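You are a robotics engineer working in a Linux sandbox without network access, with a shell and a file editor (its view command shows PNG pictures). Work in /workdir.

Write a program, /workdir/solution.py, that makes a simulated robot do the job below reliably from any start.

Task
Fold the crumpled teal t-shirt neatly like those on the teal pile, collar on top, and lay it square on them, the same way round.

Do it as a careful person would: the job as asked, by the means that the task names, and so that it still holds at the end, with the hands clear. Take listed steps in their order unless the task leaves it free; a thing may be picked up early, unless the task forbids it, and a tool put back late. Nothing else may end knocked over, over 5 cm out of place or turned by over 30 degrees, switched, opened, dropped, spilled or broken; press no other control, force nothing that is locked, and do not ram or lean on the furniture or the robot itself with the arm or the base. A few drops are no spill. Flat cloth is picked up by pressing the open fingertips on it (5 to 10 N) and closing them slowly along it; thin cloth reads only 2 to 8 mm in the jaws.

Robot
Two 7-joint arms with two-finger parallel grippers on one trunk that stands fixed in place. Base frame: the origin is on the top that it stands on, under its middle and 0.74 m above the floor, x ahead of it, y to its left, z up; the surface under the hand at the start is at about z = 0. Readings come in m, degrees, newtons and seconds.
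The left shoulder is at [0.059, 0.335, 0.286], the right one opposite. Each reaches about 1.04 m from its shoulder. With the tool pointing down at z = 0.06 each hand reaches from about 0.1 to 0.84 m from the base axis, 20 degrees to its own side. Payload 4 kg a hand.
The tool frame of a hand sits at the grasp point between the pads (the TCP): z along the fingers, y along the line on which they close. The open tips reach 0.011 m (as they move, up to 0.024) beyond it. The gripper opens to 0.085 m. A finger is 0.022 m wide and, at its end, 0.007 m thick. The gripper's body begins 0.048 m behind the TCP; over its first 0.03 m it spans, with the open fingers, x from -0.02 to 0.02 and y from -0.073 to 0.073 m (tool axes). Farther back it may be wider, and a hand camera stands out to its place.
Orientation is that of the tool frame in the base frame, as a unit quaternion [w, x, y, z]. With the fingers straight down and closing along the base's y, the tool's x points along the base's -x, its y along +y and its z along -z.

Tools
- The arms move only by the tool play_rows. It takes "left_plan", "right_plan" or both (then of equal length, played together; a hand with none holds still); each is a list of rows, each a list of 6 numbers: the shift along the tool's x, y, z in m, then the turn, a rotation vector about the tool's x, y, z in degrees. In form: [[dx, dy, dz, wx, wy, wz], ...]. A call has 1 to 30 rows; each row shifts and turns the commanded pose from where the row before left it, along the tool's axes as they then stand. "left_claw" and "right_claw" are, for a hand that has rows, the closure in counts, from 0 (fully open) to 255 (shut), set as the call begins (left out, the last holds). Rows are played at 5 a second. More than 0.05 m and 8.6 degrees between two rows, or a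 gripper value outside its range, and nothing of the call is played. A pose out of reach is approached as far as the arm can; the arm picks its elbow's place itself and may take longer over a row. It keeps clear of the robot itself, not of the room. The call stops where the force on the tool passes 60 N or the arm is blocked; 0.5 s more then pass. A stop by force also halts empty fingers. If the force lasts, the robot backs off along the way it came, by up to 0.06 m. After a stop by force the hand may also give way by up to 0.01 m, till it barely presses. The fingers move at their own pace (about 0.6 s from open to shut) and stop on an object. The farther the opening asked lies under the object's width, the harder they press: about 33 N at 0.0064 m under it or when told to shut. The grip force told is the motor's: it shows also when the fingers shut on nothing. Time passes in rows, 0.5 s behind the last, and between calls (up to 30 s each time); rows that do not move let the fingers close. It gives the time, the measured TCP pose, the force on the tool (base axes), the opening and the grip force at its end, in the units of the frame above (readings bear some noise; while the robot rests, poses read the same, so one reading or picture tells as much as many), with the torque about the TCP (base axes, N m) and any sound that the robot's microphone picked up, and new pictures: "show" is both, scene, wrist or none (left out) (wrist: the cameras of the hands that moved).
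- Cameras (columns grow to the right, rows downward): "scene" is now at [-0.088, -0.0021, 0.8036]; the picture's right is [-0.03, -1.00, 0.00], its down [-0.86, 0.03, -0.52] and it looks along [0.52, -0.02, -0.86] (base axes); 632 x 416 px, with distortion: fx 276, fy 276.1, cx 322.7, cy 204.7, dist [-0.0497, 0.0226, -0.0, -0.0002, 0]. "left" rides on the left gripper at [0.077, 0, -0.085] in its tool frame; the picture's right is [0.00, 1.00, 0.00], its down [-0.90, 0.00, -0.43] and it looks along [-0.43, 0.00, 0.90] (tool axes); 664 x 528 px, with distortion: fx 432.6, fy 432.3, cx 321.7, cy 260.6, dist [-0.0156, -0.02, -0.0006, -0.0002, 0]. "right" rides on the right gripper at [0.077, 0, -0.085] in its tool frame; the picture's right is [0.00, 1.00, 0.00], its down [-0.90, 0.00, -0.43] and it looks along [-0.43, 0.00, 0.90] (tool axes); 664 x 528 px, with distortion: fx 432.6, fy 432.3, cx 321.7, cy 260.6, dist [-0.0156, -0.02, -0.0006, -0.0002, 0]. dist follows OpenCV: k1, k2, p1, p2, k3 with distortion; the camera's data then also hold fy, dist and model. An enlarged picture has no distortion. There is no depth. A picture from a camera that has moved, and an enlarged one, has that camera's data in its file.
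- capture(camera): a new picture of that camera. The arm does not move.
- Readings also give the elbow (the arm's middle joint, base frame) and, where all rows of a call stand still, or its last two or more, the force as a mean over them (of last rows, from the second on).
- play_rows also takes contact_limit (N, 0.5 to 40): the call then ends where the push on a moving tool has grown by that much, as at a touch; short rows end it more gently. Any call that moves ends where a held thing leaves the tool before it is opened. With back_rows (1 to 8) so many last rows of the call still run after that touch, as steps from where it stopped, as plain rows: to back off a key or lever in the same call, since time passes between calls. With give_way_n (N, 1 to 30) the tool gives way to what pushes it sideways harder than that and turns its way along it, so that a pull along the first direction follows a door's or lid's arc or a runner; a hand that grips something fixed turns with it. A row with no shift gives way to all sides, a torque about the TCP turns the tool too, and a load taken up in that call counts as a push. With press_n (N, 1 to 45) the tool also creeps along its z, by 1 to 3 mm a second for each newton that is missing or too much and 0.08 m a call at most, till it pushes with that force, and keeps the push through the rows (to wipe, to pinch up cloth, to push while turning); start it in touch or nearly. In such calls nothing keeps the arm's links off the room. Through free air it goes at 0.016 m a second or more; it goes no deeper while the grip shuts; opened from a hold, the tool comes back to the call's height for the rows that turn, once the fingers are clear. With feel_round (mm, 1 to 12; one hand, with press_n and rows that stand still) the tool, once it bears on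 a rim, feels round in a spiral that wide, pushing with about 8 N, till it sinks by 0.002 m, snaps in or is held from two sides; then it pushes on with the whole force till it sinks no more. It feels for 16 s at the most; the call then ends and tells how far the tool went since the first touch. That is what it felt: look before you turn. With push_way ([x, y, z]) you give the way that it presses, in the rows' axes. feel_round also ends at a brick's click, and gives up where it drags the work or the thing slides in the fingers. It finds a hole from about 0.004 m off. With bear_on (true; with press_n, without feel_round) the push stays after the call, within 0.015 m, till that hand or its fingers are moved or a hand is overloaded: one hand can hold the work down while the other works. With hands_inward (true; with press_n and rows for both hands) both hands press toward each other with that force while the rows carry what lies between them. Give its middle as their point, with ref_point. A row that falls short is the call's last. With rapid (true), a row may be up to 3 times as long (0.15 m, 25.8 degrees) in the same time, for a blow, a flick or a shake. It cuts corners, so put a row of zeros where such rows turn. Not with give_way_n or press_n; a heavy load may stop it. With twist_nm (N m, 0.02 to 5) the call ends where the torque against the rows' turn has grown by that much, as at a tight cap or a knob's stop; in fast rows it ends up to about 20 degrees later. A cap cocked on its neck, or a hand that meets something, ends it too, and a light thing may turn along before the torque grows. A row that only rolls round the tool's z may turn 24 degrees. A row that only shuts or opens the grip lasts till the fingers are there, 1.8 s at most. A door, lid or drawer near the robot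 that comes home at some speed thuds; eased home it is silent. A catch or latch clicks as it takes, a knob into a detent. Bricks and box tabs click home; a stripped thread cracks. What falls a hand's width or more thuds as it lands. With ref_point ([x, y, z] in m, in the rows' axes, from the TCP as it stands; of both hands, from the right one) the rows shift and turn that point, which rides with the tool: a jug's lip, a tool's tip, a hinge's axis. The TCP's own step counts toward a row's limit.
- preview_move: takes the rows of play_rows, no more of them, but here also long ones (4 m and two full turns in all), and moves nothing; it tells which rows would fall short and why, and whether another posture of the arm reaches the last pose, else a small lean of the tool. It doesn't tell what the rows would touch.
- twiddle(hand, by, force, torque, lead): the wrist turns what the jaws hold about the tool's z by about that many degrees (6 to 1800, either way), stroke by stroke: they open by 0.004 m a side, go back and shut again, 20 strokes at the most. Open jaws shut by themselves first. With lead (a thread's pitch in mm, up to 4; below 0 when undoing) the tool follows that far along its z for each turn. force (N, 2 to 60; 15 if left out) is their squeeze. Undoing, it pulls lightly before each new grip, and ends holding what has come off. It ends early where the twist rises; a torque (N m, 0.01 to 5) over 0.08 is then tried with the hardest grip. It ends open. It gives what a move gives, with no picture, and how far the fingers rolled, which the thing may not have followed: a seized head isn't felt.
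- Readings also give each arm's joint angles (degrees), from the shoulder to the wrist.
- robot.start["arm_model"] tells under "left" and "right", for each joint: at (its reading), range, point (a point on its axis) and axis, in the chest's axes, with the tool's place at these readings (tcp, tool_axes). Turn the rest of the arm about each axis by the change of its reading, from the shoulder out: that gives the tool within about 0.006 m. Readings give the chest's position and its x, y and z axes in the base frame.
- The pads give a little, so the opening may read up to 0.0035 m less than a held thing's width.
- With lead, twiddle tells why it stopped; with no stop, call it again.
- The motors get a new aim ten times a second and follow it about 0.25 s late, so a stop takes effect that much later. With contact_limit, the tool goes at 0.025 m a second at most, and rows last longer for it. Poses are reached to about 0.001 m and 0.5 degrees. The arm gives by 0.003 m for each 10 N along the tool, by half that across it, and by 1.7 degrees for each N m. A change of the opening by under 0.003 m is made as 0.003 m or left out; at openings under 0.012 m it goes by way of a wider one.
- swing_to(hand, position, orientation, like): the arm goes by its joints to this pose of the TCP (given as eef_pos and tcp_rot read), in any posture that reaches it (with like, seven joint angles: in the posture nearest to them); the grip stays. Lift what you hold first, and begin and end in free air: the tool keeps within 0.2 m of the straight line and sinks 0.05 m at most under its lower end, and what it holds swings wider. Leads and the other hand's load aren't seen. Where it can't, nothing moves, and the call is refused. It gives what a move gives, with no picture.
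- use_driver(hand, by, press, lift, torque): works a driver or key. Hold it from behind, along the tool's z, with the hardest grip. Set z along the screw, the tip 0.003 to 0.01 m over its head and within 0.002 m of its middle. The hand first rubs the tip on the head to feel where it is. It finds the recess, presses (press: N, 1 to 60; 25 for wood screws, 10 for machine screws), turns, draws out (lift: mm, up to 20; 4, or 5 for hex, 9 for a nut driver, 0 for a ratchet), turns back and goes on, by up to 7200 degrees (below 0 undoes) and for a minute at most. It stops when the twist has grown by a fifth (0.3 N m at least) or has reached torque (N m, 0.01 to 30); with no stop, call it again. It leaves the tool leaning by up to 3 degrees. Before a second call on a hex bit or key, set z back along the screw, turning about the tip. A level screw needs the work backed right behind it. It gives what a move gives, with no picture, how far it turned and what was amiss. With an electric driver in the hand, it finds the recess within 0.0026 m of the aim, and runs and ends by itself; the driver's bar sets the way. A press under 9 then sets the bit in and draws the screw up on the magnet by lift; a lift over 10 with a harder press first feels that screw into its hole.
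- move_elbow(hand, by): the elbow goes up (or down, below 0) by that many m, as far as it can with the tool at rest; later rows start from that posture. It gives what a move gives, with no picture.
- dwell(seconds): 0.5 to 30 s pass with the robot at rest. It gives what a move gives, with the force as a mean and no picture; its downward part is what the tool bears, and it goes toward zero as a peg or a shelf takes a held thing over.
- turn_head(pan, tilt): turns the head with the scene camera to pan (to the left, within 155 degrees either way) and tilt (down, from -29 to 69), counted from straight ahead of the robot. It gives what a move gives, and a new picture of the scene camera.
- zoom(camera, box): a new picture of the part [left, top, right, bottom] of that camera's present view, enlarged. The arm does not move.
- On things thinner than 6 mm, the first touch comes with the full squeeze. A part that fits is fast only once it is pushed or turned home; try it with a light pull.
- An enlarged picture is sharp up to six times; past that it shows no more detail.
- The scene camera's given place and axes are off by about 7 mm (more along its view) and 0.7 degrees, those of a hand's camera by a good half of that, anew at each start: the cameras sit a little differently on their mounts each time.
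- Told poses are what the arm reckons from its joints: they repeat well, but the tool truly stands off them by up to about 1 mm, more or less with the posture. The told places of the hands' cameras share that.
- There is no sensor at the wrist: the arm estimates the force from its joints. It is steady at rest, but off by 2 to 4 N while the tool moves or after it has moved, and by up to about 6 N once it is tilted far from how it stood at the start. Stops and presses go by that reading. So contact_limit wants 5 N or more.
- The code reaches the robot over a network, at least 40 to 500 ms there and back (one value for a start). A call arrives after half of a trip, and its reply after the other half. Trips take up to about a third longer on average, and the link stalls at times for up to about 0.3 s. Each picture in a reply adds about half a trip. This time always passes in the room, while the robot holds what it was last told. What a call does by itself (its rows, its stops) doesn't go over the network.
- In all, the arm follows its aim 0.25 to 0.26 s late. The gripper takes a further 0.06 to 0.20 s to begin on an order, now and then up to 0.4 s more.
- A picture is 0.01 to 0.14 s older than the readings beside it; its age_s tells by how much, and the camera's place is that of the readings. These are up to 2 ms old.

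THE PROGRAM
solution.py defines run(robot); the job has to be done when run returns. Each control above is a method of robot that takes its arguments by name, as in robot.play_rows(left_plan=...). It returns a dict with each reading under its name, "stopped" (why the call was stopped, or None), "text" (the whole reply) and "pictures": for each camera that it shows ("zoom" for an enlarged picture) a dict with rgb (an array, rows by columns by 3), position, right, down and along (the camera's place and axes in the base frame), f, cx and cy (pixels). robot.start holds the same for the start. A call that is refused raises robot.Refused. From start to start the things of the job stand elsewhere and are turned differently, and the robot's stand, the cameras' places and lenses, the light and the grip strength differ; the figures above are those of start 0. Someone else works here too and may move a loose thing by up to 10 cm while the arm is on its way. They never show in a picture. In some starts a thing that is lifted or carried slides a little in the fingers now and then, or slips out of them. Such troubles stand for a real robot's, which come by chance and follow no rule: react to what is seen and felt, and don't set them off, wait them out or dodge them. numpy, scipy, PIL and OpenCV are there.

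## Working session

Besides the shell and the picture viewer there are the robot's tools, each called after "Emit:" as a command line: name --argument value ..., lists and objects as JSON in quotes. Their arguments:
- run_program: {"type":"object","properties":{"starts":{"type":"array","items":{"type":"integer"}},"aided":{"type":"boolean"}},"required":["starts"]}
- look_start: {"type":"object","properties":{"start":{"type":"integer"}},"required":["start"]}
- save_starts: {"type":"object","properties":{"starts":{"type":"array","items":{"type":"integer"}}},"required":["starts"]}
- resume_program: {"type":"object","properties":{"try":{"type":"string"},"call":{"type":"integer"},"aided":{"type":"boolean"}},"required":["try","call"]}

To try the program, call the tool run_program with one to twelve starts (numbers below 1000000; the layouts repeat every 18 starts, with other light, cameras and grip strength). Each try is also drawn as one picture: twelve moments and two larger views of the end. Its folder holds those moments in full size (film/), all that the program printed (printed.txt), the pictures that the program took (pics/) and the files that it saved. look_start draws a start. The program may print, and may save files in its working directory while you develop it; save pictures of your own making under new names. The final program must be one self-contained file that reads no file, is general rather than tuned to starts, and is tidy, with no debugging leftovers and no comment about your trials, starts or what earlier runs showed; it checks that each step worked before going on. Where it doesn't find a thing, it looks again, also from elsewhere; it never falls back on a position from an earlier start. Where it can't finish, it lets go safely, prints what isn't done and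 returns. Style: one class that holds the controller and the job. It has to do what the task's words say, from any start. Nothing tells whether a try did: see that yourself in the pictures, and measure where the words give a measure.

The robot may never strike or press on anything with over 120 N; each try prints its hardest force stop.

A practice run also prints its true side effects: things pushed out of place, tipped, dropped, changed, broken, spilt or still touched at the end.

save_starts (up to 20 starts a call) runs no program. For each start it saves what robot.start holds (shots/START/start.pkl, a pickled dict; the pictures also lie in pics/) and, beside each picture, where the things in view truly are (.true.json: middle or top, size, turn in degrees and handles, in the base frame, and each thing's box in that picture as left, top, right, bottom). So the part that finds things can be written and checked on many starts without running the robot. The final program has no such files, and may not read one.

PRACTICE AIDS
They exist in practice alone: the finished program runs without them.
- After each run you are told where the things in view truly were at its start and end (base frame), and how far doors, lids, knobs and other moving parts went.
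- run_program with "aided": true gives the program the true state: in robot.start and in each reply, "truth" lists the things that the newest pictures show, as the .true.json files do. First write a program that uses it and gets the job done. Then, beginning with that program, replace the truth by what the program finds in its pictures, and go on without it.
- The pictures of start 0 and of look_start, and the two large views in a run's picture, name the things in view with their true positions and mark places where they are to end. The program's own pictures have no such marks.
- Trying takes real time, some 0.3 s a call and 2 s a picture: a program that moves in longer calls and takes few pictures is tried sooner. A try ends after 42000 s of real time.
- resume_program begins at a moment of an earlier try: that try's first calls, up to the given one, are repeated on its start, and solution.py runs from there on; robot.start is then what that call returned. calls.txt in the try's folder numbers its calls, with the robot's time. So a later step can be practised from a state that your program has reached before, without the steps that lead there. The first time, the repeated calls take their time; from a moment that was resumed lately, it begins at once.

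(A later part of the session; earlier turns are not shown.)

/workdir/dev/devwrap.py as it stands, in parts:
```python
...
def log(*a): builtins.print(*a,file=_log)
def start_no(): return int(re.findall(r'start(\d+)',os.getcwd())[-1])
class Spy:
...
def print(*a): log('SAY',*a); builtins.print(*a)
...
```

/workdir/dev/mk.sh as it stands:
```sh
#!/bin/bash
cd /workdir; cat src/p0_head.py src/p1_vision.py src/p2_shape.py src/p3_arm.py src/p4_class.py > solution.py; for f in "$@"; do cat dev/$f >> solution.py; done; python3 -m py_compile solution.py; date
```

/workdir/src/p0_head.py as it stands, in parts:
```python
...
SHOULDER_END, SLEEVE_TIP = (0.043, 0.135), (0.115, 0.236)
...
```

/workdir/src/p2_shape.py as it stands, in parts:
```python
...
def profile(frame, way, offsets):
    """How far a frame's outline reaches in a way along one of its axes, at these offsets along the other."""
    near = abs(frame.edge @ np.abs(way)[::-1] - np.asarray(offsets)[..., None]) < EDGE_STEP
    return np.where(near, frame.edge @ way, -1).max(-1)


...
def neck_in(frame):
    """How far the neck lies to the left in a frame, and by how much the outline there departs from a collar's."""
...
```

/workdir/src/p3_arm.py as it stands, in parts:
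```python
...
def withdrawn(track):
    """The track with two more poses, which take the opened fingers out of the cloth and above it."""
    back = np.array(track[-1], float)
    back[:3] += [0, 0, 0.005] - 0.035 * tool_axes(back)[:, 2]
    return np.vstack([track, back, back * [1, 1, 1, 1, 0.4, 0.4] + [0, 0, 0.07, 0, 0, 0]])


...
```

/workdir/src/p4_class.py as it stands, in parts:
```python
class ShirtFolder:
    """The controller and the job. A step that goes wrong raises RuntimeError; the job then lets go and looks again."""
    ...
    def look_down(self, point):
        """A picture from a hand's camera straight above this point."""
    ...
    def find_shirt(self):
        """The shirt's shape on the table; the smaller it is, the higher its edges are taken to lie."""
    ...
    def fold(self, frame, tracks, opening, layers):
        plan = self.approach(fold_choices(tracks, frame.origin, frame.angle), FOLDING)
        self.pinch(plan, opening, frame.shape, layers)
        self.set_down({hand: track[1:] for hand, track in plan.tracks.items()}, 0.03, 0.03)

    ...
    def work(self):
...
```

```bash
cd /workdir; sed -n 1,400p src/p4_class.py
```

```text
class ShirtFolder:
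    """The controller and the job. A step that goes wrong raises RuntimeError; the job then lets go and looks again."""

    V = dict(hem=(0.032, 0.014, 25), side=(0.036, 0.013, 30, 0.7), up=(0.04, 0.014, 20), carry=(0.045, 0.008, 20), uncurl=True)

    def __init__(self, robot):
        self.robot = robot
        self.reply = robot.start
        self.mounts = {name: np.zeros(6) for name in ('scene', *HANDS)}
        self.pose = {}
        for hand in HANDS:
            forearm = bearing(np.subtract(self.reply[f'{hand}_eef_pos'], self.reply[f'{hand}_elbow']))
            self.pose[hand] = read_pose(self.reply, hand, forearm - SIDE[hand] * self.joints(hand)[6])
        self.holding = set()
        self.space = np.ones(SHAPE)     # how far it is from each place to where a wall may stand
        self.scene = self.seen = self.table = self.room = self.pile = self.hub = self.expected = self.places = None
        self.place = self.collar_angle = None       # known from the time that the shirt has been laid out flat
        self.sleeves = 'curled'                     # then 'shrugged', then 'out'
        self.on_pile = False
        self.draws = self.lays = self.tucks = self.setbacks = 0

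    # ------------------------------------------------------------ moving

    def joints(self, hand):
        return np.array(self.reply[f'{hand}_joint angles'])

    def move(self, ways, step=0.048, opening=None, **options):
        """Plays the rows that lead each hand through its poses; with a contact_limit a touch ends them."""
        if opening is not None:
            options.update({f'{hand}_claw': round(255 * (1 - opening / FULL_OPENING)) for hand in ways})
        ahead = in_rows(self.pose, ways, step)
        shortfalls = 0
        while shortfalls < 4 and (count := min(30, len(next(iter(ahead.values()))))):
            rows = {f'{hand}_plan': rows_between([self.pose[hand], *poses[:count]]) for hand, poses in ahead.items()}
            self.reply = self.robot.play_rows(**rows, **options)
            if not self.reply['stopped'] and 'out of reach' not in self.reply['text']:
                self.pose.update({hand: poses[count - 1] for hand, poses in ahead.items()})
                ahead = {hand: poses[count:] for hand, poses in ahead.items()}
                continue
            self.read_poses(ways)
            if self.reply['stopped']:
                if 'contact_limit' in options:
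                    return
                raise RuntimeError(self.reply['stopped'])
            shortfalls += 1
            scale = [1, 1, 1, 0.002, 0.002, 0.002]
            off = sum(distance(poses[:count] * scale, self.pose[hand] * scale) for hand, poses in ahead.items())
            rest = {hand: poses[off.argmin() + 1 + shortfalls:] for hand, poses in ahead.items()}
            ahead = in_rows(self.pose, rest, step)
        if max(distance(self.pose[hand][:3], way[-1][:3]) for hand, way in ways.items()) > 0.025:
            raise RuntimeError('a hand fell short of its pose')

    def read_poses(self, hands):
        self.pose.update({hand: read_pose(self.reply, hand, self.pose[hand][3]) for hand in hands})

    def set_jaws(self, hands, opening):
        self.move({hand: [self.pose[hand]] for hand in hands}, opening=opening)

    def is_clear(self, legs, least):
        """Whether the arms keep this margin, or the one that they have now, in going these ways one after the other."""
        poses = {hand: self.pose[hand][None] for hand in HANDS}
        for ways in legs:
            rows = in_rows({hand: poses[hand][-1] for hand in ways}, ways, 0.04)
            count = len(next(iter(rows.values())))
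            poses = {hand: np.vstack([poses[hand], rows.get(hand, poses[hand][[-1] * count])]) for hand in HANDS}
        models = self.robot.start['arm_model']
        balls, margins = zip(*(followed(hand, poses[hand], self.space, models[hand], self.joints(hand)) for hand in HANDS))
        margins = np.column_stack([*margins, gap(*balls) - 0.004])
        return (margins > np.minimum(least, margins[0] - 0.002)).all()

    def first_clear(self, found, trouble):
        """The first of these plans that the arms can follow from where they are."""
        for least, plan in itertools.product(LEAST_MARGINS, found[:8]):
            if self.is_clear([plan.tracks], least):
                return plan
        raise RuntimeError(trouble)

    def route(self, goals, least, then=()):
        """Legs that take empty hands to their goals, together or in turn; None if they, or the ways then, are not clear."""
        orders = [[list(goals)]]
        if len(goals) > 1:
            orders += [[[hand] for hand in order] for order in itertools.permutations(goals)]
        for order in orders:
            at, legs = dict(self.pose), []
            for hands in order:
                arches = {hand: orbit(hand, at[hand], goals[hand], 6) for hand in hands}
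                for arch in arches.values():
                    arch[:, 2] = np.maximum(arch[:, 2], 0.12)
                arches = plans([(arches, 0)], [CARRYING] * 6, at, self.space, least=-np.inf)[0].tracks
                legs.append({hand: [*arches[hand], goals[hand]] for hand in hands})
                at.update({hand: goals[hand] for hand in hands})
            if self.is_clear(legs, least):
                return legs if not then or self.is_clear([*legs, *then], least) else None
        return None

    def go(self, goals, opening=None):
        """Takes empty hands to their goals; False if there is no clear way."""
        legs = next(filter(None, (self.route(goals, least) for least in LEAST_MARGINS)), [])
        for leg in legs:
            self.move(leg, opening=opening)
        return bool(legs)

    def approach(self, choices, give, leasts=LEAST_MARGINS):
        """The easiest plan for these choices that has a clear way, with the legs that lead above its start; or None."""
        choices = [({hand: np.vstack([track[0] + [0, 0, 0.07, 0, 0, 0], track]) for hand, track in tracks.items()}, extra)
                   for tracks, extra in choices]
        found = plans(choices, [give[0], *give], self.pose, self.space, regrip=True)
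        for least, plan in itertools.product(leasts, found[:8]):
            legs = self.route({hand: track[0] for hand, track in plan.tracks.items()}, least, then=[plan.tracks])
            if legs:
                tracks = {hand: track[1:] for hand, track in plan.tracks.items()}
                return SimpleNamespace(legs=legs, tracks=tracks, choice=plan.choice, cost=plan.cost)
        return None

    def park(self):
        """Takes the empty hands out of the scene camera's view of the work, with their elbows up."""
        goals = {hand: PARK[hand] + [0, 0, 0, np.clip(self.pose[hand][3], -100, 100), 0, 0]
                 for hand in HANDS if hand not in self.holding}
        away = {hand: goal for hand, goal in goals.items() if distance(self.pose[hand][:3], goal[:3]) > 0.01}
        if away and self.go(away):
            self.read_poses(away)
        for hand, goal in goals.items():
            if distance(self.pose[hand][:3], goal[:3]) > 0.01 or abs(self.joints(hand)[2]) > 15:
                axes = tool_axes(goal)
                self.reply = self.robot.swing_to(hand=hand, position=(goal[:3] - TIP * axes[:, 2]).tolist(),
                                                 orientation=np.roll(Rotation.from_matrix(axes).as_quat(), 1).tolist(),
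                                                 like=[-4, 0, 0, 98, 0, 82, float(-SIDE[hand] * goal[3])])
                self.pose[hand] = read_pose(self.reply, hand, goal[3])

    def let_go(self):
        """Lowers what the hands hold onto the table, opens them and parks them."""
        hands = list(self.holding)
        if hands:
            if max(self.pose[hand][2] for hand in hands) > 0.09:
                with contextlib.suppress(RuntimeError):
                    self.lower(hands)
            self.set_jaws(hands, 0.05)
            self.holding.clear()
        low = {hand: [pose + [0, 0, 0.12 - pose[2], 0, 0, 0]] for hand, pose in self.pose.items() if pose[2] < 0.1}
        if low:
            self.move(low)
        self.park()

    def lower(self, hands):
        """Brings these hands down over the middle of the free table, or as near to it as they get."""
        over = self.hub - np.mean([self.pose[hand][:2] for hand in hands], 0)
        choices = [({hand: np.array([[*(self.pose[hand][:2] + share * over), z, self.pose[hand][3], 0, 0]
                                     for z in (max(self.pose[hand][2], 0.2), 0.07)]) for hand in hands}, 30 * (1 - share))
                   for share in (1, 0.6, 0.3, 0)]
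        found = plans(choices, [DANGLING] * 2, self.pose, self.space, least=-0.02)
        self.move(self.first_clear(found, 'the hands cannot come down').tracks)

    # ------------------------------------------------------------ holding cloth

    def pinch(self, plan, opening, shape, layers=2, base=0.0):
        """Pinches the cloth at the start of a plan's tracks."""
        if not plan:
            raise RuntimeError('the hands cannot reach the cloth there')
        for leg in plan.legs:
            self.move(leg, opening=opening)
        if shape and self.has_moved(shape):
            raise RuntimeError('the shirt has been moved')
        ways = {}
        for hand, track in plan.tracks.items():
            low = base - 0.0043 + 0.7 * LAYER * layers + 0.011 * np.sin(np.radians(np.linalg.norm(track[0, 4:])))
            ways[hand] = [np.r_[track[0, :2], low + above, track[0, 3:]] for above in (0.025, 0.006, 0)]
        self.move(ways)
        self.holding |= set(ways)
        self.set_jaws(ways, 0)
        self.check_hold()

    def check_hold(self):
        if any(self.reply[f'{hand}_opening'] < 0.0009 for hand in self.holding):
            raise RuntimeError('a hand has no cloth')

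    def carry(self, tracks, step=0.045):
        self.move(tracks, step)
        self.check_hold()

    def set_down(self, tracks, opening, step=0.045):
        """Carries the cloth along withdrawn tracks, lets go of it and parks."""
        self.carry({hand: track[:-2] for hand, track in tracks.items()}, step)
        self.set_jaws(tracks, opening)
        self.holding.clear()
        self.move({hand: track[-2:] for hand, track in tracks.items()})
        self.park()

    # ------------------------------------------------------------ looking

    def capture(self, camera):
        return remounted(self.robot.capture(camera=camera)['pictures'][camera], self.mounts[camera])

    def aim_head(self, pan):
        self.reply = self.robot.turn_head(pan=pan, tilt=62)
        self.scene = self.reply['pictures']['scene']

    def zoom(self, points):
        """An enlarged scene picture that shows these points."""
        pixels = project(self.scene, points)
        size = np.array(self.scene['rgb'].shape[1::-1]) - 1
        box = np.r_[np.clip(pixels.min(0), 0, size - 40), np.clip(pixels.max(0), 40, size)]
        picture = self.robot.zoom(camera='scene', box=[int(value) for value in box])['pictures']['zoom']
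        return remounted(picture, self.mounts['scene'])

    def zoom_round(self, centre, radius):
        return self.zoom(at_height(ring(centre, radius), 0.0))

    def look_down(self, point):
        """A picture from a hand's camera straight above this point."""
        choices = []
        for hand, turn in itertools.product(HANDS, range(-135, 180, 45)):
            azimuth = bearing(point - SHOULDER[hand][:2]) + turn
            pose = np.r_[point, 0.47, azimuth, 17 * heading(azimuth)]
            pose[:3] -= tool_axes(pose) @ [0.077, 0, -0.085 - TIP]
            choices.append(({hand: pose[None]}, 0))
        for plan in plans(choices, [(RIGID, 4, 4)], self.pose, self.space):
            (hand, track), = plan.tracks.items()
            if self.go({hand: track[0]}, FULL_OPENING):
                return self.capture(hand)
        raise RuntimeError('no camera gets above that place')

    def other_views(self):
        """Pictures of the table from further places, for a thing that has not been found."""
        for pan in (45, -45):
            self.aim_head(pan)
            picture = self.capture('scene')
            self.aim_head(0)
            yield picture
        for point in ([0.3, 0.55], [0.3, -0.55], [0.3, 0.15], [0.3, -0.15]):
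            if sample(self.table, point):
                picture = self.look_down(np.array(point))
                self.park()
                yield picture

    def shapes_in(self, picture, z, least=0.008, beside_pile=False):
        """The teal things that a picture shows on the table, taken to lie at height z; the largest first."""
        image = top_view(picture, z)
        unseen = morph(image.max(-1) == 0, cv2.MORPH_DILATE, 0.005)
        if beside_pile:
            rays = np.vstack([at_height(self.pile.corners, top) for top in (0, self.pile.top)]) - picture['position']
            hidden = picture['position'] + rays * (z - picture['position'][2]) / rays[:, 2:]
            image[morph(filled(hidden[:, :2]), cv2.MORPH_DILATE, 0.012)] = 0
        masks = [mask for mask in cloth_patches(image, least) if (mask & self.table).sum() > 0.5 * mask.sum()]
        shapes = [shape_of(mask, image) for mask in masks]
        for shape in shapes:
            shape.z, shape.whole = z, not (shape.mask & unseen).any()
        return shapes

    def find_shirt(self):
        """The shirt's shape on the table; the smaller it is, the higher its edges are taken to lie."""
        def pictures():
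            yield self.zoom_round(self.expected, 0.33)
            yield self.zoom_round(self.hub, 0.7)
            yield from self.other_views()

        for picture in pictures():
            for shirt in self.shapes_in(picture, 0.004, beside_pile=True)[:1]:
                if not shirt.whole or picture['f'] < 450:
                    picture = self.zoom_round(shirt.centre, 0.38)
                height = np.clip(0.0005 / shirt.area, 0.004, 0.012)
                shirt = (self.shapes_in(picture, height, beside_pile=True) or [shirt])[0]
                self.expected = shirt.centre
                return shirt
        raise RuntimeError('the shirt is nowhere in sight')

    def has_moved(self, shape):
        """Whether cloth now shows where this shape had none."""
        now = self.shapes_in(self.zoom_round(shape.centre, 0.33), shape.z, 0.002, beside_pile=True)
        before = morph(shape.mask, cv2.MORPH_DILATE, 0.006)
        return sum((other.mask & ~before).sum() for other in now) * CELL ** 2 > 0.0007

    def pile_has_moved(self):
        """Whether bare table shows where the pile stood."""
        wood = wood_mask(top_view(self.zoom_round(self.pile.centre, 0.3), self.pile.top / 2))
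        return wood[filled(self.pile.corners)].mean() > 0.1

    # ------------------------------------------------------------ getting to know the table

    def calibrate(self):
        """Finds how the cameras sit on their mounts, from views of the table's grain; returns those views."""
        views = []
        first = {hand: np.sign(self.pose[hand][3]) for hand in HANDS}
        for x, y, turn, lean in ((0.41, 0.24, 65, 0), (0.42, 0.22, 0, 15), (0.38, 0.25, -65, 0)):
            goals = {hand: np.array([x, y * SIDE[hand], 0.33, turn * first[hand], lean, 0]) for hand in HANDS}
            if not self.go(goals, FULL_OPENING):
                self.park()
                self.go(goals, FULL_OPENING)
            views += [(hand, self.capture(hand)) for hand in HANDS]
        self.park()
        views += [('scene', self.zoom_round([0.3, y], 0.3)) for y in (0.18, -0.18)]
        errors, agreeing = mount_errors(views[::-1])
        if agreeing < 20:
            print('The cameras could hardly be checked against each other.')
        self.mounts = errors
        return [remounted(picture, errors[name]) for name, picture in views]

    def survey(self):
        """Checks the cameras and finds the table, the free space round it and the pile."""
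        self.mounts = {name: np.zeros(6) for name in self.mounts}
        self.aim_head(0)
        views = self.calibrate()
        overview = self.capture('scene')
        image = top_view(overview)
        cloth = morph(np.any([np.zeros(SHAPE, bool), *cloth_patches(image, 0.002)], 0), cv2.MORPH_DILATE, 0.012)
        self.seen = largest_part(wood_mask(image) | cloth)
        self.table = filled(cell_points(np.argwhere(self.seen)[::20]))
        unwalled = cell_points(np.argwhere(largest_part(self.seen | floor_mask(image, self.seen)))[::20])
        own = [ring(place[hand][:2], 0.17) for place in (SHOULDER, PARK) for hand in HANDS]
        self.space = depth_in(filled(np.vstack([unwalled, *own])))
        self.find_pile([overview, *views])

    def find_pile(self, pictures):
        """Looks for the pile in these and further pictures, and plans the work beside it."""
        tried = []
        for picture in itertools.chain(pictures, self.other_views()):
            for shape in sorted(self.shapes_in(picture, 0.03, 0.002), key=lambda shape: -shape.printed):
                if shape.printed > 0.0002 and all(distance(shape.centre, point) > 0.15 for point in tried):
                    tried.append(shape.centre)
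                    if self.measure_pile(shape.centre):
                        self.park()
                        self.plan_places()
                        return
        raise RuntimeError('the pile is nowhere in sight')

    def measure_pile(self, guess):
        """Measures the pile near this point from above; False if what lies there is none."""
        top, rays = self.pile.top if self.pile else 0.04, []
        aside = 0.0 if self.pile else 0.07 * unit(self.pose['left'][:2] + self.pose['right'][:2] - 2 * guess)
        for _ in range(4):
            point = guess if rays else guess + aside
            picture = self.look_down(point)
            shapes = [shape for shape in self.shapes_in(picture, top - 0.008) if distance(shape.centre, guess) < 0.17]
            shape = max(shapes, key=lambda shape: shape.printed, default=None)
            if shape is None or shape.printed < 0.0003:
                return False
            rays.append((picture['position'], at_height(shape.marks.mean(0), shape.z)))
            guess = box_round(shape.edge)[0]
            if distance(point, guess) < 0.03 and shape.whole:
                break
        if not self.pile and distance(rays[0][0], rays[-1][0]) > 0.04:
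            top = np.clip(crossing([rays[0], rays[-1]])[2], 0.015, 0.12)
            shape = min(self.shapes_in(picture, top - 0.008), key=lambda shape: distance(shape.centre, guess))
        centre, length, width, angle = box_round(shape.edge)
        if shape.area < 0.86 * length * width or not 0.15 < length < 0.3:
            return False
        mark = shape.marks.mean(0)
        angle += 180 * ((mark - centre) @ heading(angle) > 0)
        corners = spot(np.array([[1, 1], [1, -1], [-1, -1], [-1, 1]]) * [length / 2, width / 2], centre, angle)
        self.pile = SimpleNamespace(centre=centre, length=length, width=width, angle=angle, top=top, mark=mark,
                                    origin=centre - length / 2 * heading(angle), corners=corners)
        return True

    def plan_places(self):
        """Works out where on the free table each way of laying the shirt leaves the next steps within reach."""
        free = self.seen & ~morph(filled(self.pile.corners), cv2.MORPH_DILATE, 0.01)
        for x, y, radius in ((0.06, 0.33, 0.06), (0.06, -0.33, 0.06), (0.0, 0.0, 0.05), (0.04, 0.0, 0.04)):
            free &= ~filled(ring([x, y], radius))
        self.room = depth_in(free)

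        def pair(*points):
            return np.array([[[*point, 0, 0, 0, 0]] for point in points], float)

        def mirrored(*points):
            return np.vstack([points, np.multiply(points, [1, -1])])

        def laying(depth, *offsets):
            return np.array([lay_track(depth, offset, 0)[:-2] for offset in offsets])

        hanging = np.array([[[0, y, z, 0, 0, 0] for z in (0.1, 0.4)] for y in (0.2, -0.2)])
        self.hub = self.ranked_places(mirrored([-0.13, 0.1], [0.13, 0.1], [0, 0.22]), [hanging], [0])[0].origin
        self.expected = self.hub
        line = self.ranked_places(mirrored([0, 0.03], [0.25, 0.1], [0.44, 0.13], [0.48, 0.04]),
                                  [laying(LINE_DEPTH, 0), pair((0, 0), (0.43, 0.08)), pair((0, 0), (0.43, -0.08))])
        spread = self.ranked_places(mirrored([-0.06, 0], [-0.02, 0.24], [0.14, 0.18], [0.3, 0.16], [0.3, 0]),
                                    [laying(SPREAD_DEPTH, 0.21, -0.21), pair((0.28, 0.15), (0.28, -0.15)),
                                     pair((-0.03, 0.23), (-0.03, -0.23))])
        sides = {side: [(-0.02, 0.162), (0.315, 0.24)] for side in (1, -1)}
        moves = [laying(HEM_DEPTH, 0.145, -0.145), self.hem_tracks([-0.03, -0.03], 0.2)]
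        moves += [self.side_tracks(points, side, self.pile.width / 2) for side, points in sides.items()]
        moves += [tracks[:, :1] for tracks in moves[1:]]
        footprint = mirrored([-0.015, 0.16], [-0.015, 0.05], [0.12, 0.16], [0.23, 0.2], [0.3, 0.235], [0.38, 0.14],
                             [0.41, 0.05])
        flat = self.ranked_places(footprint, moves)[:16]
        for place in flat:
            place.cost += self.folding_cost(place.origin, place.angle, (-0.03, 0.425), sides, LEAST_MARGINS[:1])
        self.places = {'line': line, 'spread': spread, 'flat': flat}

    def folding_cost(self, origin, angle, ends, sides, leasts=LEAST_MARGINS):
        """How hard it is to fold and pile a flat shirt that lies here, with these ends and these grips on its sides."""
        hem, top = ends
        line = top - self.pile.length
        folds = [self.hem_tracks([hem, hem], line)]
        folds += [self.side_tracks(points, side, self.pile.width / 2) for side, points in sides.items()]
        tasks = [(fold_choices(tracks, origin, angle), FOLDING) for tracks in folds]
        tasks.append((self.pile_choices(spot([line, 0], origin, angle), angle, self.pile.length), PILING))
        cost = 0.0
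        for choices, give in tasks:
            plan = self.approach(choices, give, leasts)
            if not plan:
```

```bash
cd /workdir; sed -n 400,800p src/p4_class.py; cat dev/devwrap.py dev/e9.py; cat dev/mall.sh
```

```text
            if not plan:
                return UNREACHABLE
            cost += plan.cost
        return min(cost + 20 * (not self.can_uncurl(origin, angle, top, leasts)), UNREACHABLE - 1)

    def can_uncurl(self, origin, angle, top, leasts=LEAST_MARGINS):
        """Whether the hands reach the shoulders and the sleeves of a flat shirt that lies here."""
        shrug = shrug_tracks([(top - SHOULDER_END[0], side * SHOULDER_END[1]) for side in (1, -1)])
        pull = pull_tracks([(top - 0.095, side * 0.175) for side in (1, -1)], top, 0)
        return all(self.approach(fold_choices(tracks, origin, angle), FOLDING, leasts) for tracks in (shrug, pull))

    def ranked_places(self, footprint, moves, angles=range(-180, 180, 15)):
        """The best origin at each angle for a footprint that must lie free and moves that must be easy, best first."""
        grid = np.stack(np.meshgrid(np.arange(0, 0.66, 0.0125), np.arange(-0.66, 0.66, 0.0125)), -1).reshape(-1, 2)
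        places, footprint = [], np.vstack([footprint, (footprint + footprint.mean(0)) / 2, footprint.mean(0)])
        for angle in angles:
            crowding = (np.maximum(1 - sample(self.room, spot(footprint, grid[:, None], angle)) / 0.03, 0) ** 2).sum(1)
            keep = np.argsort(crowding)[:800]
            cost = crowding[keep] + (distance(spot(footprint.mean(0), grid[keep], angle), [0.33, 0]) / 0.3) ** 2
            for tracks in moves:
                poses = placed(tracks, 0, angle)[:, None] + np.c_[grid[keep], np.zeros((len(keep), 4))][:, None]
                cost = cost + np.min([sum(awkwardness(hand, track, self.space).mean(-1) for hand, track in way.items())
                                      for way in either_way(poses)], 0)
            places.append(SimpleNamespace(origin=grid[keep[cost.argmin()]], angle=angle, cost=cost.min()))
        return sorted(places, key=lambda place: place.cost)

    # ------------------------------------------------------------ spreading the shirt

    def spread(self, shirt, hem=None):
        """Takes the shirt by the best hold that it offers: its hem, a cuff, or else any tip."""
        hems, cuffs = hems_of(shirt.edge) if hem is None else [hem], cuffs_of(shirt.edge)
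        promising = self.lays < 6 and self.setbacks < 2
        self.lays += 1
        if promising and hems and shirt.area > 0.07:
            self.spread_by_hem(shirt, hems[0])
        elif promising and cuffs and shirt.area > 0.055:
            self.spread_by_cuff(shirt, *cuffs[0])
        else:
            self.lays = 0
            self.draw_out(shirt)

    def draw_out(self, shirt):
        """Takes the cloth by a tip, draws it out in a line and spreads it between that tip and the far one."""
        tips = tips_of(shirt)[:3]
        choices, places = [], []
        for (rank, tip), (hand, other) in itertools.product(enumerate(tips), (HANDS, HANDS[::-1])):
            start = np.r_[tip.point + 0.018 * tip.inward, 0, bearing(tip.inward), 0, 0]
            lays = [placed(lay_track(LINE_DEPTH, 0, 0)[:-2], place.origin, place.angle) for place in self.places['line']]
            costs = [place.cost + awkwardness(hand, lay, self.space).mean()
                     + awkwardness(other, lay[1] * [1, 1, 0, 1, 1, 1], self.space)
                     + 8 * max(0, SIDE[hand] * heading(place.angle)[1] + 0.5)
                     for place, lay in zip(self.places['line'], lays)]
            for k in np.argsort(costs)[:2]:
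                lays[k][:, 3], lays[k][-1, 2] = start[3], 0.025
                rise = [start + share * (lays[k][0] - start) + [0, 0, 0.06, 0, 0, 0] for share in (0.2, 0.6)]
                choices.append(({hand: np.vstack([start, rise, lays[k]])}, costs[k] + 30 * ((rank - self.draws // 2) % len(tips))))
                places.append(self.places['line'][k])
        self.draws += 1
        plan = self.approach(choices, [GRABBING] + [DANGLING] * 8)
        self.pinch(plan, 0.045, shirt)
        (hand, track), = plan.tracks.items()
        self.carry({hand: track[1:]})
        self.expected = spot([0.22, 0], places[plan.choice].origin, places[plan.choice].angle)
        self.take_far_tip(hand, HANDS[hand == 'left'])
        self.hang(SPREAD_DEPTH, stretch=True)
        self.lay('spread', SPREAD_DEPTH)

    def take_far_tip(self, hand, other):
        """Gives the other hand a thin tip at the far end of the cloth that trails from the one."""
        refused = []
        for last in (False, False, True):
            line = self.find_shirt()
            farthest = distance(line.edge, self.pose[hand][:2]).max()
            tips, choices = [], []
            for tip in corners(line.edge, 0.02, 35):
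                short = farthest - distance(tip.point, self.pose[hand][:2])
                if short < 0.08:
                    tried = sum(distance(tip.point, point) < 0.04 for point in refused)
                    grip = np.r_[tip.point + 0.013 * tip.inward, 0, bearing(tip.inward) + 90, 0, 0]
                    choices.append(({other: grip[None]}, short / 0.02 - tip.turn / 8 + 20 * tried))
                    tips.append(tip.point)
            if not tips:
                raise RuntimeError('the cloth shows no far tip')
            plan = self.approach(choices, [GRABBING])
            self.pinch(plan, 0.034, line)
            if last or self.reply[f'{other}_opening'] < 0.0055:
                return
            refused.append(tips[plan.choice])
            self.set_jaws([other], 0.034)
            self.holding.discard(other)
            self.move({other: [self.pose[other] + [0, 0, 0.1, 0, 0, 0]]})
            self.park()

    def spread_by_cuff(self, shirt, cuff, sleeve):
        """Spreads the shirt between an open cuff and the end that lies farthest from it, which lays the hem bare."""
        far = shirt.edge[distance(shirt.edge, cuff).argmax()]
        near = shirt.edge[distance(shirt.edge, far) < 0.035]
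        inward = unit(near.mean(0) - far + 0.01 * unit(shirt.centre - far))
        grips = [(cuff + 0.014 * sleeve, bearing(sleeve)), (far + 0.018 * inward, bearing(inward))]
        self.pinch(self.approach(self.lift_choices(grips), [GRABBING] + [CARRYING] * 3), 0.038, shirt)
        self.hang(SPREAD_DEPTH, stretch=True)
        self.lay('spread', SPREAD_DEPTH)

    def spread_by_hem(self, shirt, hem):
        """Holds the shirt up by these corners of its hem and lays it out flat on its front."""
        opening, inset, lean = self.V['hem']
        across = unit(hem[1] - hem[0])
        grips = [(corner + inset * left_of(across) + 0.014 * sign * across, bearing(across) + 90)
                 for corner, sign in zip(hem, (1, -1))]
        lifts, whole, give = self.lift_choices(grips), [], [PINCHING] + [CARRYING] * 3
        for lift, cost in lifts:
            side = np.sign((lift['right'][0, :2] - lift['left'][0, :2]) @ across) * (-1 if shirt.printed > 0.0002 else 1)
            hanging = {hand: np.r_[track[-1, :2], HEM_DEPTH + 0.05, track[-1, 3:]] for hand, track in lift.items()}
            for way in self.lay_ways(hanging, 'flat', HEM_DEPTH, lean, 0, side)[:7]:
                whole.append(({hand: np.vstack([lift[hand], way.tracks[hand]]) for hand in HANDS}, cost + way.cost))
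        self.pinch(self.approach(whole, give + LAYING) or self.approach(lifts, give), opening, shirt)
        self.hang(HEM_DEPTH, stretch=False)
        self.place = self.lay('flat', HEM_DEPTH, lean, slack=-0.005)
        self.collar_angle, self.sleeves, self.tucks = self.place.angle, 'curled', 0

    def lift_choices(self, grips):
        """Choices of tracks from two (point, closing angle) grips to where the hands hold the cloth side by side."""
        choices = []
        for way in either_way([np.r_[point, 0, closing + 90, 0, 0] for point, closing in grips]):
            line = way['left'][:2] - way['right'][:2]
            tracks = swing_tracks(way, side_by_side(self.hub, np.linalg.norm(line)), [0, 0.18, 0.3, 0.35])
            choices.append((tracks, (wrapped(bearing(line) - 90) / 90) ** 2))
        return choices

    def span(self):
        return distance(self.pose['left'][:2], self.pose['right'][:2])

    def hang(self, depth, stretch):
        """Holds the cloth up between the hands, over the middle of the free table."""
        high = depth + 0.05
        heights = [0.1, 0.2, (0.2 + high) / 2 + 0.03, high, high]
        choices = [(swing_tracks(self.pose, side_by_side(self.hub + [ahead, 0], min(self.span(), 0.4)), heights), 40 * ahead)
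                   for ahead in (0, 0.04, 0.08)]
        found = plans(choices, [CARRYING] * 5, self.pose, self.space, least=-0.012)
        self.carry(self.first_clear(found, 'the hands cannot lift the cloth from there').tracks)
        if stretch:
            apart = {hand: [self.pose[hand] + [0, SIDE[hand] * (0.5 - self.span()) / 2, 0, 0, 0, 0]] for hand in HANDS}
            self.move(apart, 0.01, contact_limit=5)
            self.check_hold()

    def front_faces_robot(self):
        """Whether the scene camera sees the print on the cloth that hangs between the hands."""
        middle = (self.pose['left'][:3] + self.pose['right'][:3]) / 2
        chest = [middle + [0, y, z] for y, z in itertools.product((-0.14, 0.14), (0.04 - middle[2], -0.03))]
        return shows_print(self.zoom(chest)['rgb'])

    def lay_ways(self, hanging, kind, depth, lean, slack, front_down):
        """Ways to lay cloth from these poses at a place of this kind, the likeliest first.

        front_down is the side of a place (1 left, -1 right) that the left hand is on when the front comes to lie below.
        """
        span, ways = distance(hanging['left'][:2], hanging['right'][:2]) - slack, []
        for place, side in itertools.product(self.places[kind], (1, -1)):
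            lays = {hand: placed(lay_track(depth, side * SIDE[hand] * span / 2, lean), place.origin, place.angle)
                    for hand in HANDS}
            heights = np.linspace(hanging['left'][2], depth + 0.04, 4)
            swing = swing_tracks(hanging, {hand: lays[hand][0] for hand in HANDS}, heights)
            for hand in HANDS:
                lays[hand][:, 3] = swing[hand][-1, 3]
            ways.append(SimpleNamespace(tracks={hand: np.vstack([swing[hand][1:-1], lays[hand]]) for hand in HANDS},
                                        cost=place.cost + (60 if kind == 'flat' else 12) * (side != front_down),
                                        place=place, turn=wrapped(place.angle - 90 + 90 * side)))
        return sorted(ways, key=lambda way: way.cost + (way.turn / 65) ** 4)

    def lay(self, kind, depth, lean=0, slack=0.012):
        """Lays the hanging cloth, front down if it can be done, at a place of this kind, and returns the place."""
        ways = self.lay_ways(self.pose, kind, depth, lean, slack, 1 if self.front_faces_robot() else -1)[:16]
        found = plans([(way.tracks, way.cost) for way in ways], LAYING, self.pose, self.space)
        plan = self.first_clear(found, 'there is no place to lay the cloth')
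        place = ways[plan.choice].place
        self.expected = spot([depth / 2, 0], place.origin, place.angle)
        self.set_down(plan.tracks, 0.035)
        return place

    # ------------------------------------------------------------ folding

    def is_smooth(self, frame):
        """Whether a spread shirt shows its full length and width, its collar and both its shoulders."""
        neck, misfit = neck_in(frame)
        drop = frame.length - profile(frame, (1, 0), neck + np.array([-1, 1]) * self.pile.width / 2).min()
        if self.lays > 3:
            return frame.length > 0.385 and frame.width > 0.285 and misfit < 0.007 and drop < 0.05 and abs(neck) < 0.035
        return frame.length > 0.39 and frame.width > 0.295 and misfit < 0.0055 and drop < 0.04 and abs(neck) < 0.025

    def fold_on(self, frame):
        """Takes the next step in folding the shirt; False if it lies as no step of the folding should leave it."""
        pile, long = self.pile, frame.length > 0.375
        reach = {side: np.median(flank(frame, side)[1]) for side in (1, -1)}
        if frame.shape.printed > 0.0002:
            return False
        if long and frame.width > 0.28:
            return self.begin_folding(frame)
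        if long and frame.width > pile.width + 0.035:
            self.fold_side(frame, -1, pile.width - reach[1])
            return True
        if not abs(reach[1] + reach[-1] - pile.width - (0 if long else 0.009)) < SIZE_TOLERANCE:
            return False
        side = max((1, -1), key=lambda side: flank(frame, side)[1].max() - reach[side])
        if flank(frame, side)[1].max() - reach[side] > STICKING_OUT and self.tucks < 3:
            self.tuck_in(frame, side, reach[side])
        elif long:
            self.fold_hem(frame)
        elif abs(frame.length - pile.length) < SIZE_TOLERANCE:
            self.put_on_pile(frame)
        else:
            return False
        return True

    def begin_folding(self, frame):
        """Straightens the sleeves of a flat shirt, or folds its first side; False if it has to be laid anew."""
        if self.sleeves == 'shrugged':
            self.pull_sleeves(frame)
            return True
        if not self.is_smooth(frame):
            return False
        sides = {side: side_grips(frame, side) for side in (1, -1)}
        if self.folding_cost(frame.origin, frame.angle, (0, frame.length), sides) == UNREACHABLE:
            self.place.cost += 20
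            return False
        curled = self.sleeves == 'curled' and min(grips[1][1] for grips in sides.values()) < SLEEVE_TIP[1] - 0.015
        if self.V['uncurl'] and curled and self.can_uncurl(frame.origin, frame.angle, frame.length):
            self.shrug(frame)
        else:
            self.fold_side(frame, 1, neck_in(frame)[0] + self.pile.width / 2)
        return True

    def fold(self, frame, tracks, opening, layers):
        plan = self.approach(fold_choices(tracks, frame.origin, frame.angle), FOLDING)
        self.pinch(plan, opening, frame.shape, layers)
        self.set_down({hand: track[1:] for hand, track in plan.tracks.items()}, 0.03, 0.03)

    def shrug(self, frame):
        """Lifts the shoulders and lays them inward, so that the sleeves unroll and trail behind them."""
        offsets = neck_in(frame)[0] + np.array([1, -1]) * SHOULDER_END[1]
        self.fold(frame, shrug_tracks(zip(profile(frame, (1, 0), offsets), offsets)), 0.034, 2)
        self.sleeves = 'shrugged'

    def pull_sleeves(self, frame):
        """Draws the sleeves out by their tips till the shoulders lie flat again."""
        tips = [outermost(frame, (0.5, side)) for side in (1, -1)]
        self.fold(frame, pull_tracks(tips, frame.length, neck_in(frame)[0]), 0.034, 2)
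        self.sleeves = 'out'

    def side_tracks(self, points, side, line):
        """Tracks, in the shirt's frame, that fold these (along, out) points of a side in over the line that far out."""
        opening, inset, lean, rise = self.V['side']
        return np.array([fold_track((along, side * (out - inset)), (along, side * (2 * line - out + inset + opening / 2 + 0.01)),
                                    90, lean, rise, 0.012) for along, out in points])

    def fold_side(self, frame, side, line):
        """Folds a side in by its hem and its sleeve."""
        self.fold(frame, self.side_tracks(side_grips(frame, side), side, line), self.V['side'][0], 2)

    def tuck_in(self, frame, side, line):
        """Turns in the tip that sticks out farthest beyond a folded side."""
        self.tucks += 1
        along, out = flank(frame, side)
        at, tip = along[out > out.max() - 0.003].mean(), out.max()
        start, end = max(tip - 0.008, line + 0.012), 2 * line - tip - 0.025
        self.fold(frame, [fold_track((at, side * start), (at, side * end), 0, 20, 1.0, 0.02)], 0.04, 2)

    def hem_tracks(self, ends, line):
        """Tracks, in the shirt's frame, that fold the hem, which ends here on the left and right, up over a line."""
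        opening, inset, lean = self.V['up']
        return np.array([fold_track((end + inset, across), (2 * line - end - inset - opening / 2 - 0.008, across), 0, lean, 0.75, 0.016)
                         for end, across in zip(ends, np.array([1, -1]) * (self.pile.width / 2 - 0.027))])

    def fold_hem(self, frame):
        """Folds the hem up to the shoulders."""
        offsets = np.array([[1], [-1]]) * (self.pile.width / 2 - 0.027) + [-0.006, 0, 0.006]
        ends = -np.median(profile(frame, (-1, 0), offsets), 1)
        self.fold(frame, self.hem_tracks(ends, frame.length - self.pile.length - 0.003), self.V['up'][0], 4)

    # ------------------------------------------------------------ piling

    def pile_choices(self, origin, angle, length):
        """Choices of tracks that hang the folded shirt from the ends of its fold and draw it over the pile, collar up."""
        _, inset, lean = self.V['carry']
        pile, depth = self.pile, length - inset - 0.015
        high, end = depth + pile.top + 0.06, (pile.length + length) / 2 - depth
        up = [(inset, 0), (0.045, 0.06), (0.12, 0.16), (0.16, high)]
        choices = []
        for side, bulge, beyond in itertools.product((1, -1), (0, 0.12), (0.035, 0.012)):
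            if side * heading(pile.angle)[0] > 0.5:
                continue
            start = end + depth + beyond
            down = [(start, high, 0), (start, depth + pile.top, 0.2), (start - 0.06, depth + pile.top - 0.025, 0.3),
                    (end + depth / 2 - 0.02, depth / 2 + pile.top + 0.015, 0.7), (end + 0.02, pile.top + 0.045, 1),
                    (end, pile.top + 0.018, 1)]
            lift, put = {}, {}
            for hand in HANDS:
                out = side * SIDE[hand] * (pile.width / 2 - 0.022)
                track = withdrawn([[along, -out, z, 0, share * lean, 0] for along, z, share in down])
                put[hand] = reaching_across(hand, placed(track, pile.origin, pile.angle))
                inward = np.clip(0.5 * put[hand][-3, 4:] @ left_of(heading(pile.angle)), -20, 20)
                lift[hand] = placed([[along, out, z, 90, 0, -inward] for along, z in up], origin, angle)
            ends = [{hand: part[hand][k] for hand in HANDS} for part, k in ((lift, -1), (put, 0))]
            tracks = swing_tracks(*ends, [high] * 5)
            for hand, swing in tracks.items():
                swing[:, 0] += bulge * np.array([0, 0.7, 1, 0.9, 0])
                put[hand][:, 3] = swing[-1, 3]
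                tracks[hand] = np.vstack([lift[hand], reaching_across(hand, swing[1:-1]), put[hand]])
            choices.append((tracks, 5 * bulge + 150 * (0.035 - beyond)))
        return choices

    def put_on_pile(self, packet):
        if not self.measure_pile(self.pile.centre):
            self.park()
            self.find_pile([self.capture('scene')])
        self.park()
        plan = self.approach(self.pile_choices(packet.origin, packet.angle, packet.length), PILING)
        self.pinch(plan, self.V['carry'][0], packet.shape, 8)
        self.collar_angle = None
        self.carry({hand: track[1:4] for hand, track in plan.tracks.items()}, 0.035)
        self.carry({hand: track[4:8] for hand, track in plan.tracks.items()})
        self.on_pile = True
        self.set_down({hand: track[8:] for hand, track in plan.tracks.items()}, 0.045, 0.025)

    def check_pile(self):
        """Whether the shirt lies square on the pile, print up; one that lies there askew is taken off again."""
        pile = self.pile
        picture = self.look_down(pile.centre)
        self.park()
        shapes = [shape for shape in self.shapes_in(picture, pile.top + 0.012) if distance(shape.centre, pile.centre) < 0.2]
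        beside = self.shapes_in(self.zoom_round(self.hub, 0.7), 0.004, 0.015, beside_pile=True)
        if beside or not shapes:
            self.on_pile = False
            return False
        top = min(shapes, key=lambda shape: distance(shape.centre, pile.centre))
        beyond = (abs(spot(top.edge - pile.centre, 0, -pile.angle)) - [pile.length / 2, pile.width / 2]).max()
        if beyond < 0.023 and top.printed > 0.0003 and distance(top.marks.mean(0), pile.mark) < 0.028:
            return True
        self.take_off_pile(top)
        return False

    def take_off_pile(self, top):
        choices = [({hand: np.array([[*top.centre, z, self.pile.angle + turn, 0, 0] for z in (self.pile.top, 0.2, 0.4)])}, 0)
                   for hand, turn in itertools.product(HANDS, (0, 90))]
        plan = self.approach(choices, [GRABBING] + [DANGLING] * 2)
        self.pinch(plan, 0.05, None, 8, self.pile.top + 0.004)
        self.carry({hand: track[1:] for hand, track in plan.tracks.items()})
        self.on_pile = False
        self.let_go()

    # ------------------------------------------------------------ the job

    def advance(self):
        """Looks how things lie and takes the step that is due; True once the job is done."""
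        if self.places is None:
            self.survey()
        if self.on_pile:
            return self.check_pile()
        if self.pile_has_moved():
            self.find_pile([self.capture('scene')])
        shirt, hem = self.find_shirt(), None
        if self.collar_angle is not None and self.setbacks < 3:
            frame = squared_up(shirt, self.collar_angle)
            self.collar_angle = frame.angle
            if self.fold_on(frame):
                return False
            if frame.length > 0.36 and frame.width > 0.27:
                hem = spot([outermost(frame, (-1, side)) for side in (1, -1)], frame.origin, frame.angle)
        self.collar_angle = None
        self.spread(shirt, hem)
        return False

    def work(self):
        troubles = (RuntimeError, ValueError, IndexError, self.robot.Refused)
        for _ in range(STEP_LIMIT):
            try:
                if self.advance():
                    print('The shirt lies folded on the pile.')
                    return
                self.setbacks = 0
            except troubles as trouble:
                print(f'Starting this step again: {trouble}')
                self.setbacks += 1
                with contextlib.suppress(*troubles):
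                    self.let_go()
            if self.reply['t'] > TIME_LIMIT and not self.on_pile:
                break
        if self.on_pile:
            print('Not done: the shirt is on the pile, but was not seen to lie square on it.')
        else:
            print('Not done: the shirt is not folded and not on the pile.')


def run(robot):
    ShirtFolder(robot).work()


import time, os, re, builtins, pickle, traceback
np.set_printoptions(precision=3, suppress=True, linewidth=200)
_log=open('log.txt','a',buffering=1)
def log(*a): builtins.print(*a,file=_log)
def start_no(): return int(re.findall(r'start(\d+)',os.getcwd())[-1])
class Spy:
    max_calls=300; max_wall=6300; max_t=360
    def __init__(s,robot): s.r=robot; s.start=robot.start; s.Refused=robot.Refused; s.n=0; s.t0=time.time(); s.truth=None; s.piles=None; s.t=0
    def __getattr__(s,name):
        def call(**k):
            if s.n>s.max_calls or time.time()-s.t0>s.max_wall or s.t>s.max_t: log('GUARD'); builtins.print('GUARD',s.n,s.t); raise SystemExit
            r=getattr(s.r,name)(**k); s.n+=1; s.t=r.get('t',s.t)
            if name=='play_rows':
                hs=[h for h in HANDS if h+'_plan' in k]
                log(f"{s.n} t={r['t']} w={time.time()-s.t0:.0f} n={len(k[hs[0]+'_plan'])} {str(r['stopped'] or '')[:60]}",*[f"{h[0]}: {read_pose(r,h,0)[:3]} {read_pose(r,h,0)[3:].round()} F{np.array(r[h+'_wrist_force']).round()} o={r[h+'_opening']} e{np.round(r[h+'_elbow'],2)} j{np.round(r[h+'_joint angles']).astype(int)}" for h in hs])
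                for ln in r['text'].split('\n'):
                    if 'reach' in ln or 'sound' in ln or 'heard' in ln: log('     !',ln[:200])
            else: log(s.n,name,k)
            T=r.get('truth') or []
            for t in T:
                if 'own_corners' in t: s.truth=t
            s.piles=[t for t in T if 'folded' in t['name'] and 'own_corners' not in t] or s.piles
            return r
        return call
def traced(cls):
    for name in 'survey draw_out take_far_tip spread_by_cuff shrug pull_sleeves spread_by_hem front_faces_robot fold_on fold_side tuck_in fold_hem put_on_pile check_pile take_off_pile let_go has_moved pile_has_moved measure_pile find_shirt is_clear'.split():
        def wrap(f,name=name):
            def g(self,*a,**k):
                if name not in('has_moved','pile_has_moved','find_shirt','front_faces_robot','measure_pile','fold_on','is_clear'): log('==',name,*[round(float(v),3) for v in a if isinstance(v,(int,float))]); self.story=getattr(self,'story',[])+[name.split('_')[-1]]
                if name=='fold_on':
                    F=a[0]; at=np.array([.03,.1,.2,.3,.37]) if F.length>.3 else np.array([.02,.06,.1,.14,.18]); n=neck_in(F)
                    log(f'   FRAME o={F.origin} a={F.angle:.1f} L={F.length:.3f} W={F.width:.3f} neck={n[0]:.3f} res={n[1]*1000:.1f} left={(1000*profile(F,(0,1),at)).round()} right={(1000*profile(F,(0,-1),at)).round()} out={[round(1000*(flank(F,q)[1].max()-np.median(flank(F,q)[1]))) for q in(1,-1)]} drop={(1000*(F.length-profile(F,(1,0),n[0]+np.array([.08,-.08])))).round()}')
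                r=f(self,*a,**k)
                if name=='find_shirt':
                    t=self.robot.truth or {}
                    log(f'   LOOK {self.robot.n} at={r.centre.round(3).tolist()} area={r.area:.3f} print={r.printed:.4f}',{k:np.array(t[k])[...,:2].tolist() if k!='lies_open' and k!='top_z' else t[k] for k in('own_corners','neck','lies_open','top_z') if k in t})
                elif name=='measure_pile' and r: log('   pile',{k:np.round(v,3).tolist() for k,v in vars(self.pile).items() if k!='corners'},[(p['centre'],p.get('yaw')) for p in self.robot.piles or []])
                elif name=='survey': pickle.dump(self.mounts,open('mounts.pkl','wb')); log('   hub',self.hub,*[f'\n   {k}: '+' '.join(f'{p.origin.round(2)}{p.angle}:{p.cost:.1f}' for p in sorted(v,key=lambda p:p.cost)[:16 if k=='flat' else 5]) for k,v in self.places.items()])
                elif name=='check_pile': log('   END',r,self.robot.truth)
                elif name=='is_clear':
                    if not r and not QUIET: log('   not clear',a[1],why())
                elif name=='front_faces_robot' or (name.endswith('moved') and r) or (name=='fold_on' and not r): log('  ',name,r)
                return r
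            return g
        setattr(cls,name,wrap(getattr(cls,name)))
traced(ShirtFolder)
def print(*a): log('SAY',*a); builtins.print(*a)
_followed=followed; _eased=eased; LAST={}
def followed(hand,poses,*a):
    b,m=_followed(hand,poses,*a); LAST[hand]=(b,m,poses); return b,m
def why():
    out=[]
    for h in HANDS:
        b,m,P=LAST[h]
        for k,n in enumerate('trunk table space joint miss'.split()):
            if m[:,k].min()<0: i=m[:,k].argmin(); out.append(f'{h[0]}.{n}={m[i,k]:.3f}@{i}/{len(P)}{P[i].round(2)}')
    g=gap(LAST['left'][0],LAST['right'][0])-0.004; i=g.argmin()
    if g[i]<0: out.append(f'gap={g[i]:.3f}@{i}/{len(g)}{LAST["left"][2][i].round(2)}{LAST["right"][2][i].round(2)}')
    return ' '.join(out)
def eased(w,g,space):
    r=_eased(w,g,space); LAST['eased']=r,space; return r
_plans=plans
def plans(*a,**k):
    f=_plans(*a,**k)
    if not f and not QUIET:
        (P,c,m),space=LAST['eased']; j=m.min(1).argmax(); i=m[j].argmin(); N='trunk table space far near bend twist back sway'.split()
        log('   no plan',m[j].round(3),*[f'{h[0]}{P[h][j,i].round(2)} {N[posture(h,P[h][j,i],space)[1].argmin()]}={posture(h,P[h][j,i],space)[1].min():.3f}' for h in HANDS])
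    return f
QUIET=False; _fc=ShirtFolder.folding_cost
def fc(self,*a):
    global QUIET
    QUIET=True; r=_fc(self,*a); QUIET=False
    if len(a)<5: log('   folding cost',r)
    return r
ShirtFolder.folding_cost=fc
def run(robot):
    R=Spy(robot); s=ShirtFolder(R); k=start_no()//18
    log(s.V)
    try: s.work()
    finally: builtins.print(' '.join(getattr(s,'story',[])),R.t)
#!/bin/bash
k=$1; shift; L=${@:-0 1 2 3 4 5 6 7 8 9 10 11 12 13 14 15 16 17}
echo $L | tr ' ' '\n' | OMP_NUM_THREADS=1 OPENBLAS_NUM_THREADS=1 xargs -P2 -I{} sh -c "timeout 400 python3 mock2.py $k {} > /tmp/o{}.txt 2>&1"
for l in $L; do grep -v 'The shirt lies' /tmp/o$l.txt | sed -e "s/('line'.*('flat'/ flat/" -e "s/('half'.*('put'/ put/" | cut -c1-260; echo "   notclear $(grep -c 'not clear' /tmp/m_start$((l+18*k))/log.txt)"; done
```

```bash
cd /workdir/dev; ./mk.sh devwrap.py e9.py; time ./mall.sh 1 2 4 17 6
```

```text
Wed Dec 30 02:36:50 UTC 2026
== layout 2
survey out tip cuff hem shrug sleeves side side hem pile pile 241.2
  end done t=241 calls=96 cpu=69 wall=0.142 gap=0.007 swings=10  flat, [0.32, 0.11], -105) shrugged out  put, [0.002, 0.0], 0, 'cloth', 0.013, ([-17, 0, 0], [91, -20, 0]), ([-17, 18, -5], [91, -20, 41]))
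   notclear 15
== layout 4
survey out tip cuff hem hem shrug sleeves side side hem pile pile 274.9
  end done t=275 calls=108 cpu=75 wall=0.028 gap=0.006 swings=13  flat, [0.41, 0.13], -105) shrugged out  put, [-0.003, -0.0], 0, 'cloth', 0.134, ([-15, 27, -7], [-89, -30, -54]), ([165, -23, 6], [91, -24, -6]))
   notclear 2
== layout 17
survey out tip cuff hem shrug sleeves side side hem pile pile 249.2
  end done t=249 calls=99 cpu=61 wall=0.032 gap=0.015 swings=13  flat, [0.41, 0.13], -105) shrugged out  put, [-0.003, -0.0], 0, 'cloth', 0.139, ([-15, 18, -5], [-89, -33, -28]), ([-15, 0, 0], [-89, 20, 0]))
   notclear 4
== layout 6
survey out tip cuff hem shrug sleeves side side hem pile pile 233.6
  end done t=234 calls=97 cpu=60 wall=0.096 gap=0.016 swings=11  flat, [0.36, 0.11], -105) shrugged out  put, [0.003, -0.0], 0, 'cloth', 0.003, ([-15, 0, 0], [91, -20, 0]), ([-15, 18, -5], [91, -20, 49]))
   notclear 0
real	2m16.346s
user	4m20.645s
sys	0m2.715s
```

```bash
cd /workdir/dev; cat > e9.py <<'EOF'
def shrug_back(self, frame):
    offsets = neck_in(frame)[0] + np.array([1, -1]) * SHOULDER_END[1]
    tracks=[]
    for along,out in zip(profile(frame, (1, 0), offsets), offsets):
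        s=np.sign(out); a=along-0.012
        way=[(0,0,0.012),(0.004,0.004,0.03),(0.016,0.03,0.075),(0.016,0.07,0.075),(0.008,0.085,0.035),(0.002,0.04,0.016),(0,0,0.012)]
        tracks.append(withdrawn([[a-b,out-s*i,z,90,0,0] for b,i,z in way]))
    self.fold(frame, np.array(tracks), 0.034, 2)
    self.sleeves='out'
def run(robot):
    R=Spy(robot); R.max_t=400; R.max_wall=8100; s=ShirtFolder(R); k=start_no()//18
    s.V=dict(s.V)
    if k%3==1:
        def sb(frame): log('== shrug_back'); s.story.append('back'); shrug_back(s,frame)
        s.shrug=sb
    if k%3==2: s.V['uncurl']=False
    off=s.take_off_pile
    def once(top):
        try: off(top)
        finally:
            s.find_shirt(); s.look_down(s.pile.centre); raise SystemExit
    s.take_off_pile=once
    log(s.V)
    try: s.work()
    finally: builtins.print(' '.join(getattr(s,'story',[])),R.t)
EOF
./mk.sh devwrap.py e9.py; grep -n "shrug" mock2.py | head; time ./mall.sh 22 1 8
```

```text
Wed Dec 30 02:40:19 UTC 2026
14: shrugged=mir([(-.014,0.),(-.014,.155),(.236,.155),(.235,.175),(.325,.175),(.385,.098),(.414,.052),(.399,.025),(.394,0)]),
106:        elif s.state in('flat','shrugged') and min((was[h][:2]-s.at[0])@hd(s.at[1]) for h in hs)>.2:
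107:            s.state={'flat':'shrugged','shrugged':'out'}[s.state]; s.polys=[fr(SH[s.state],*s.at)]; s.events.append(s.state)
== layout 1
GUARD 260 400.1
survey out tip cuff hem back side side side side side side side side side side side side side side side side 400.1
   notclear 7
== layout 8
GUARD 249 401.4
survey out tip cuff hem back side side side side side side side side side side side side side side 401.4
   notclear 0
real	1m53.480s
user	3m35.814s
sys	0m1.553s
```

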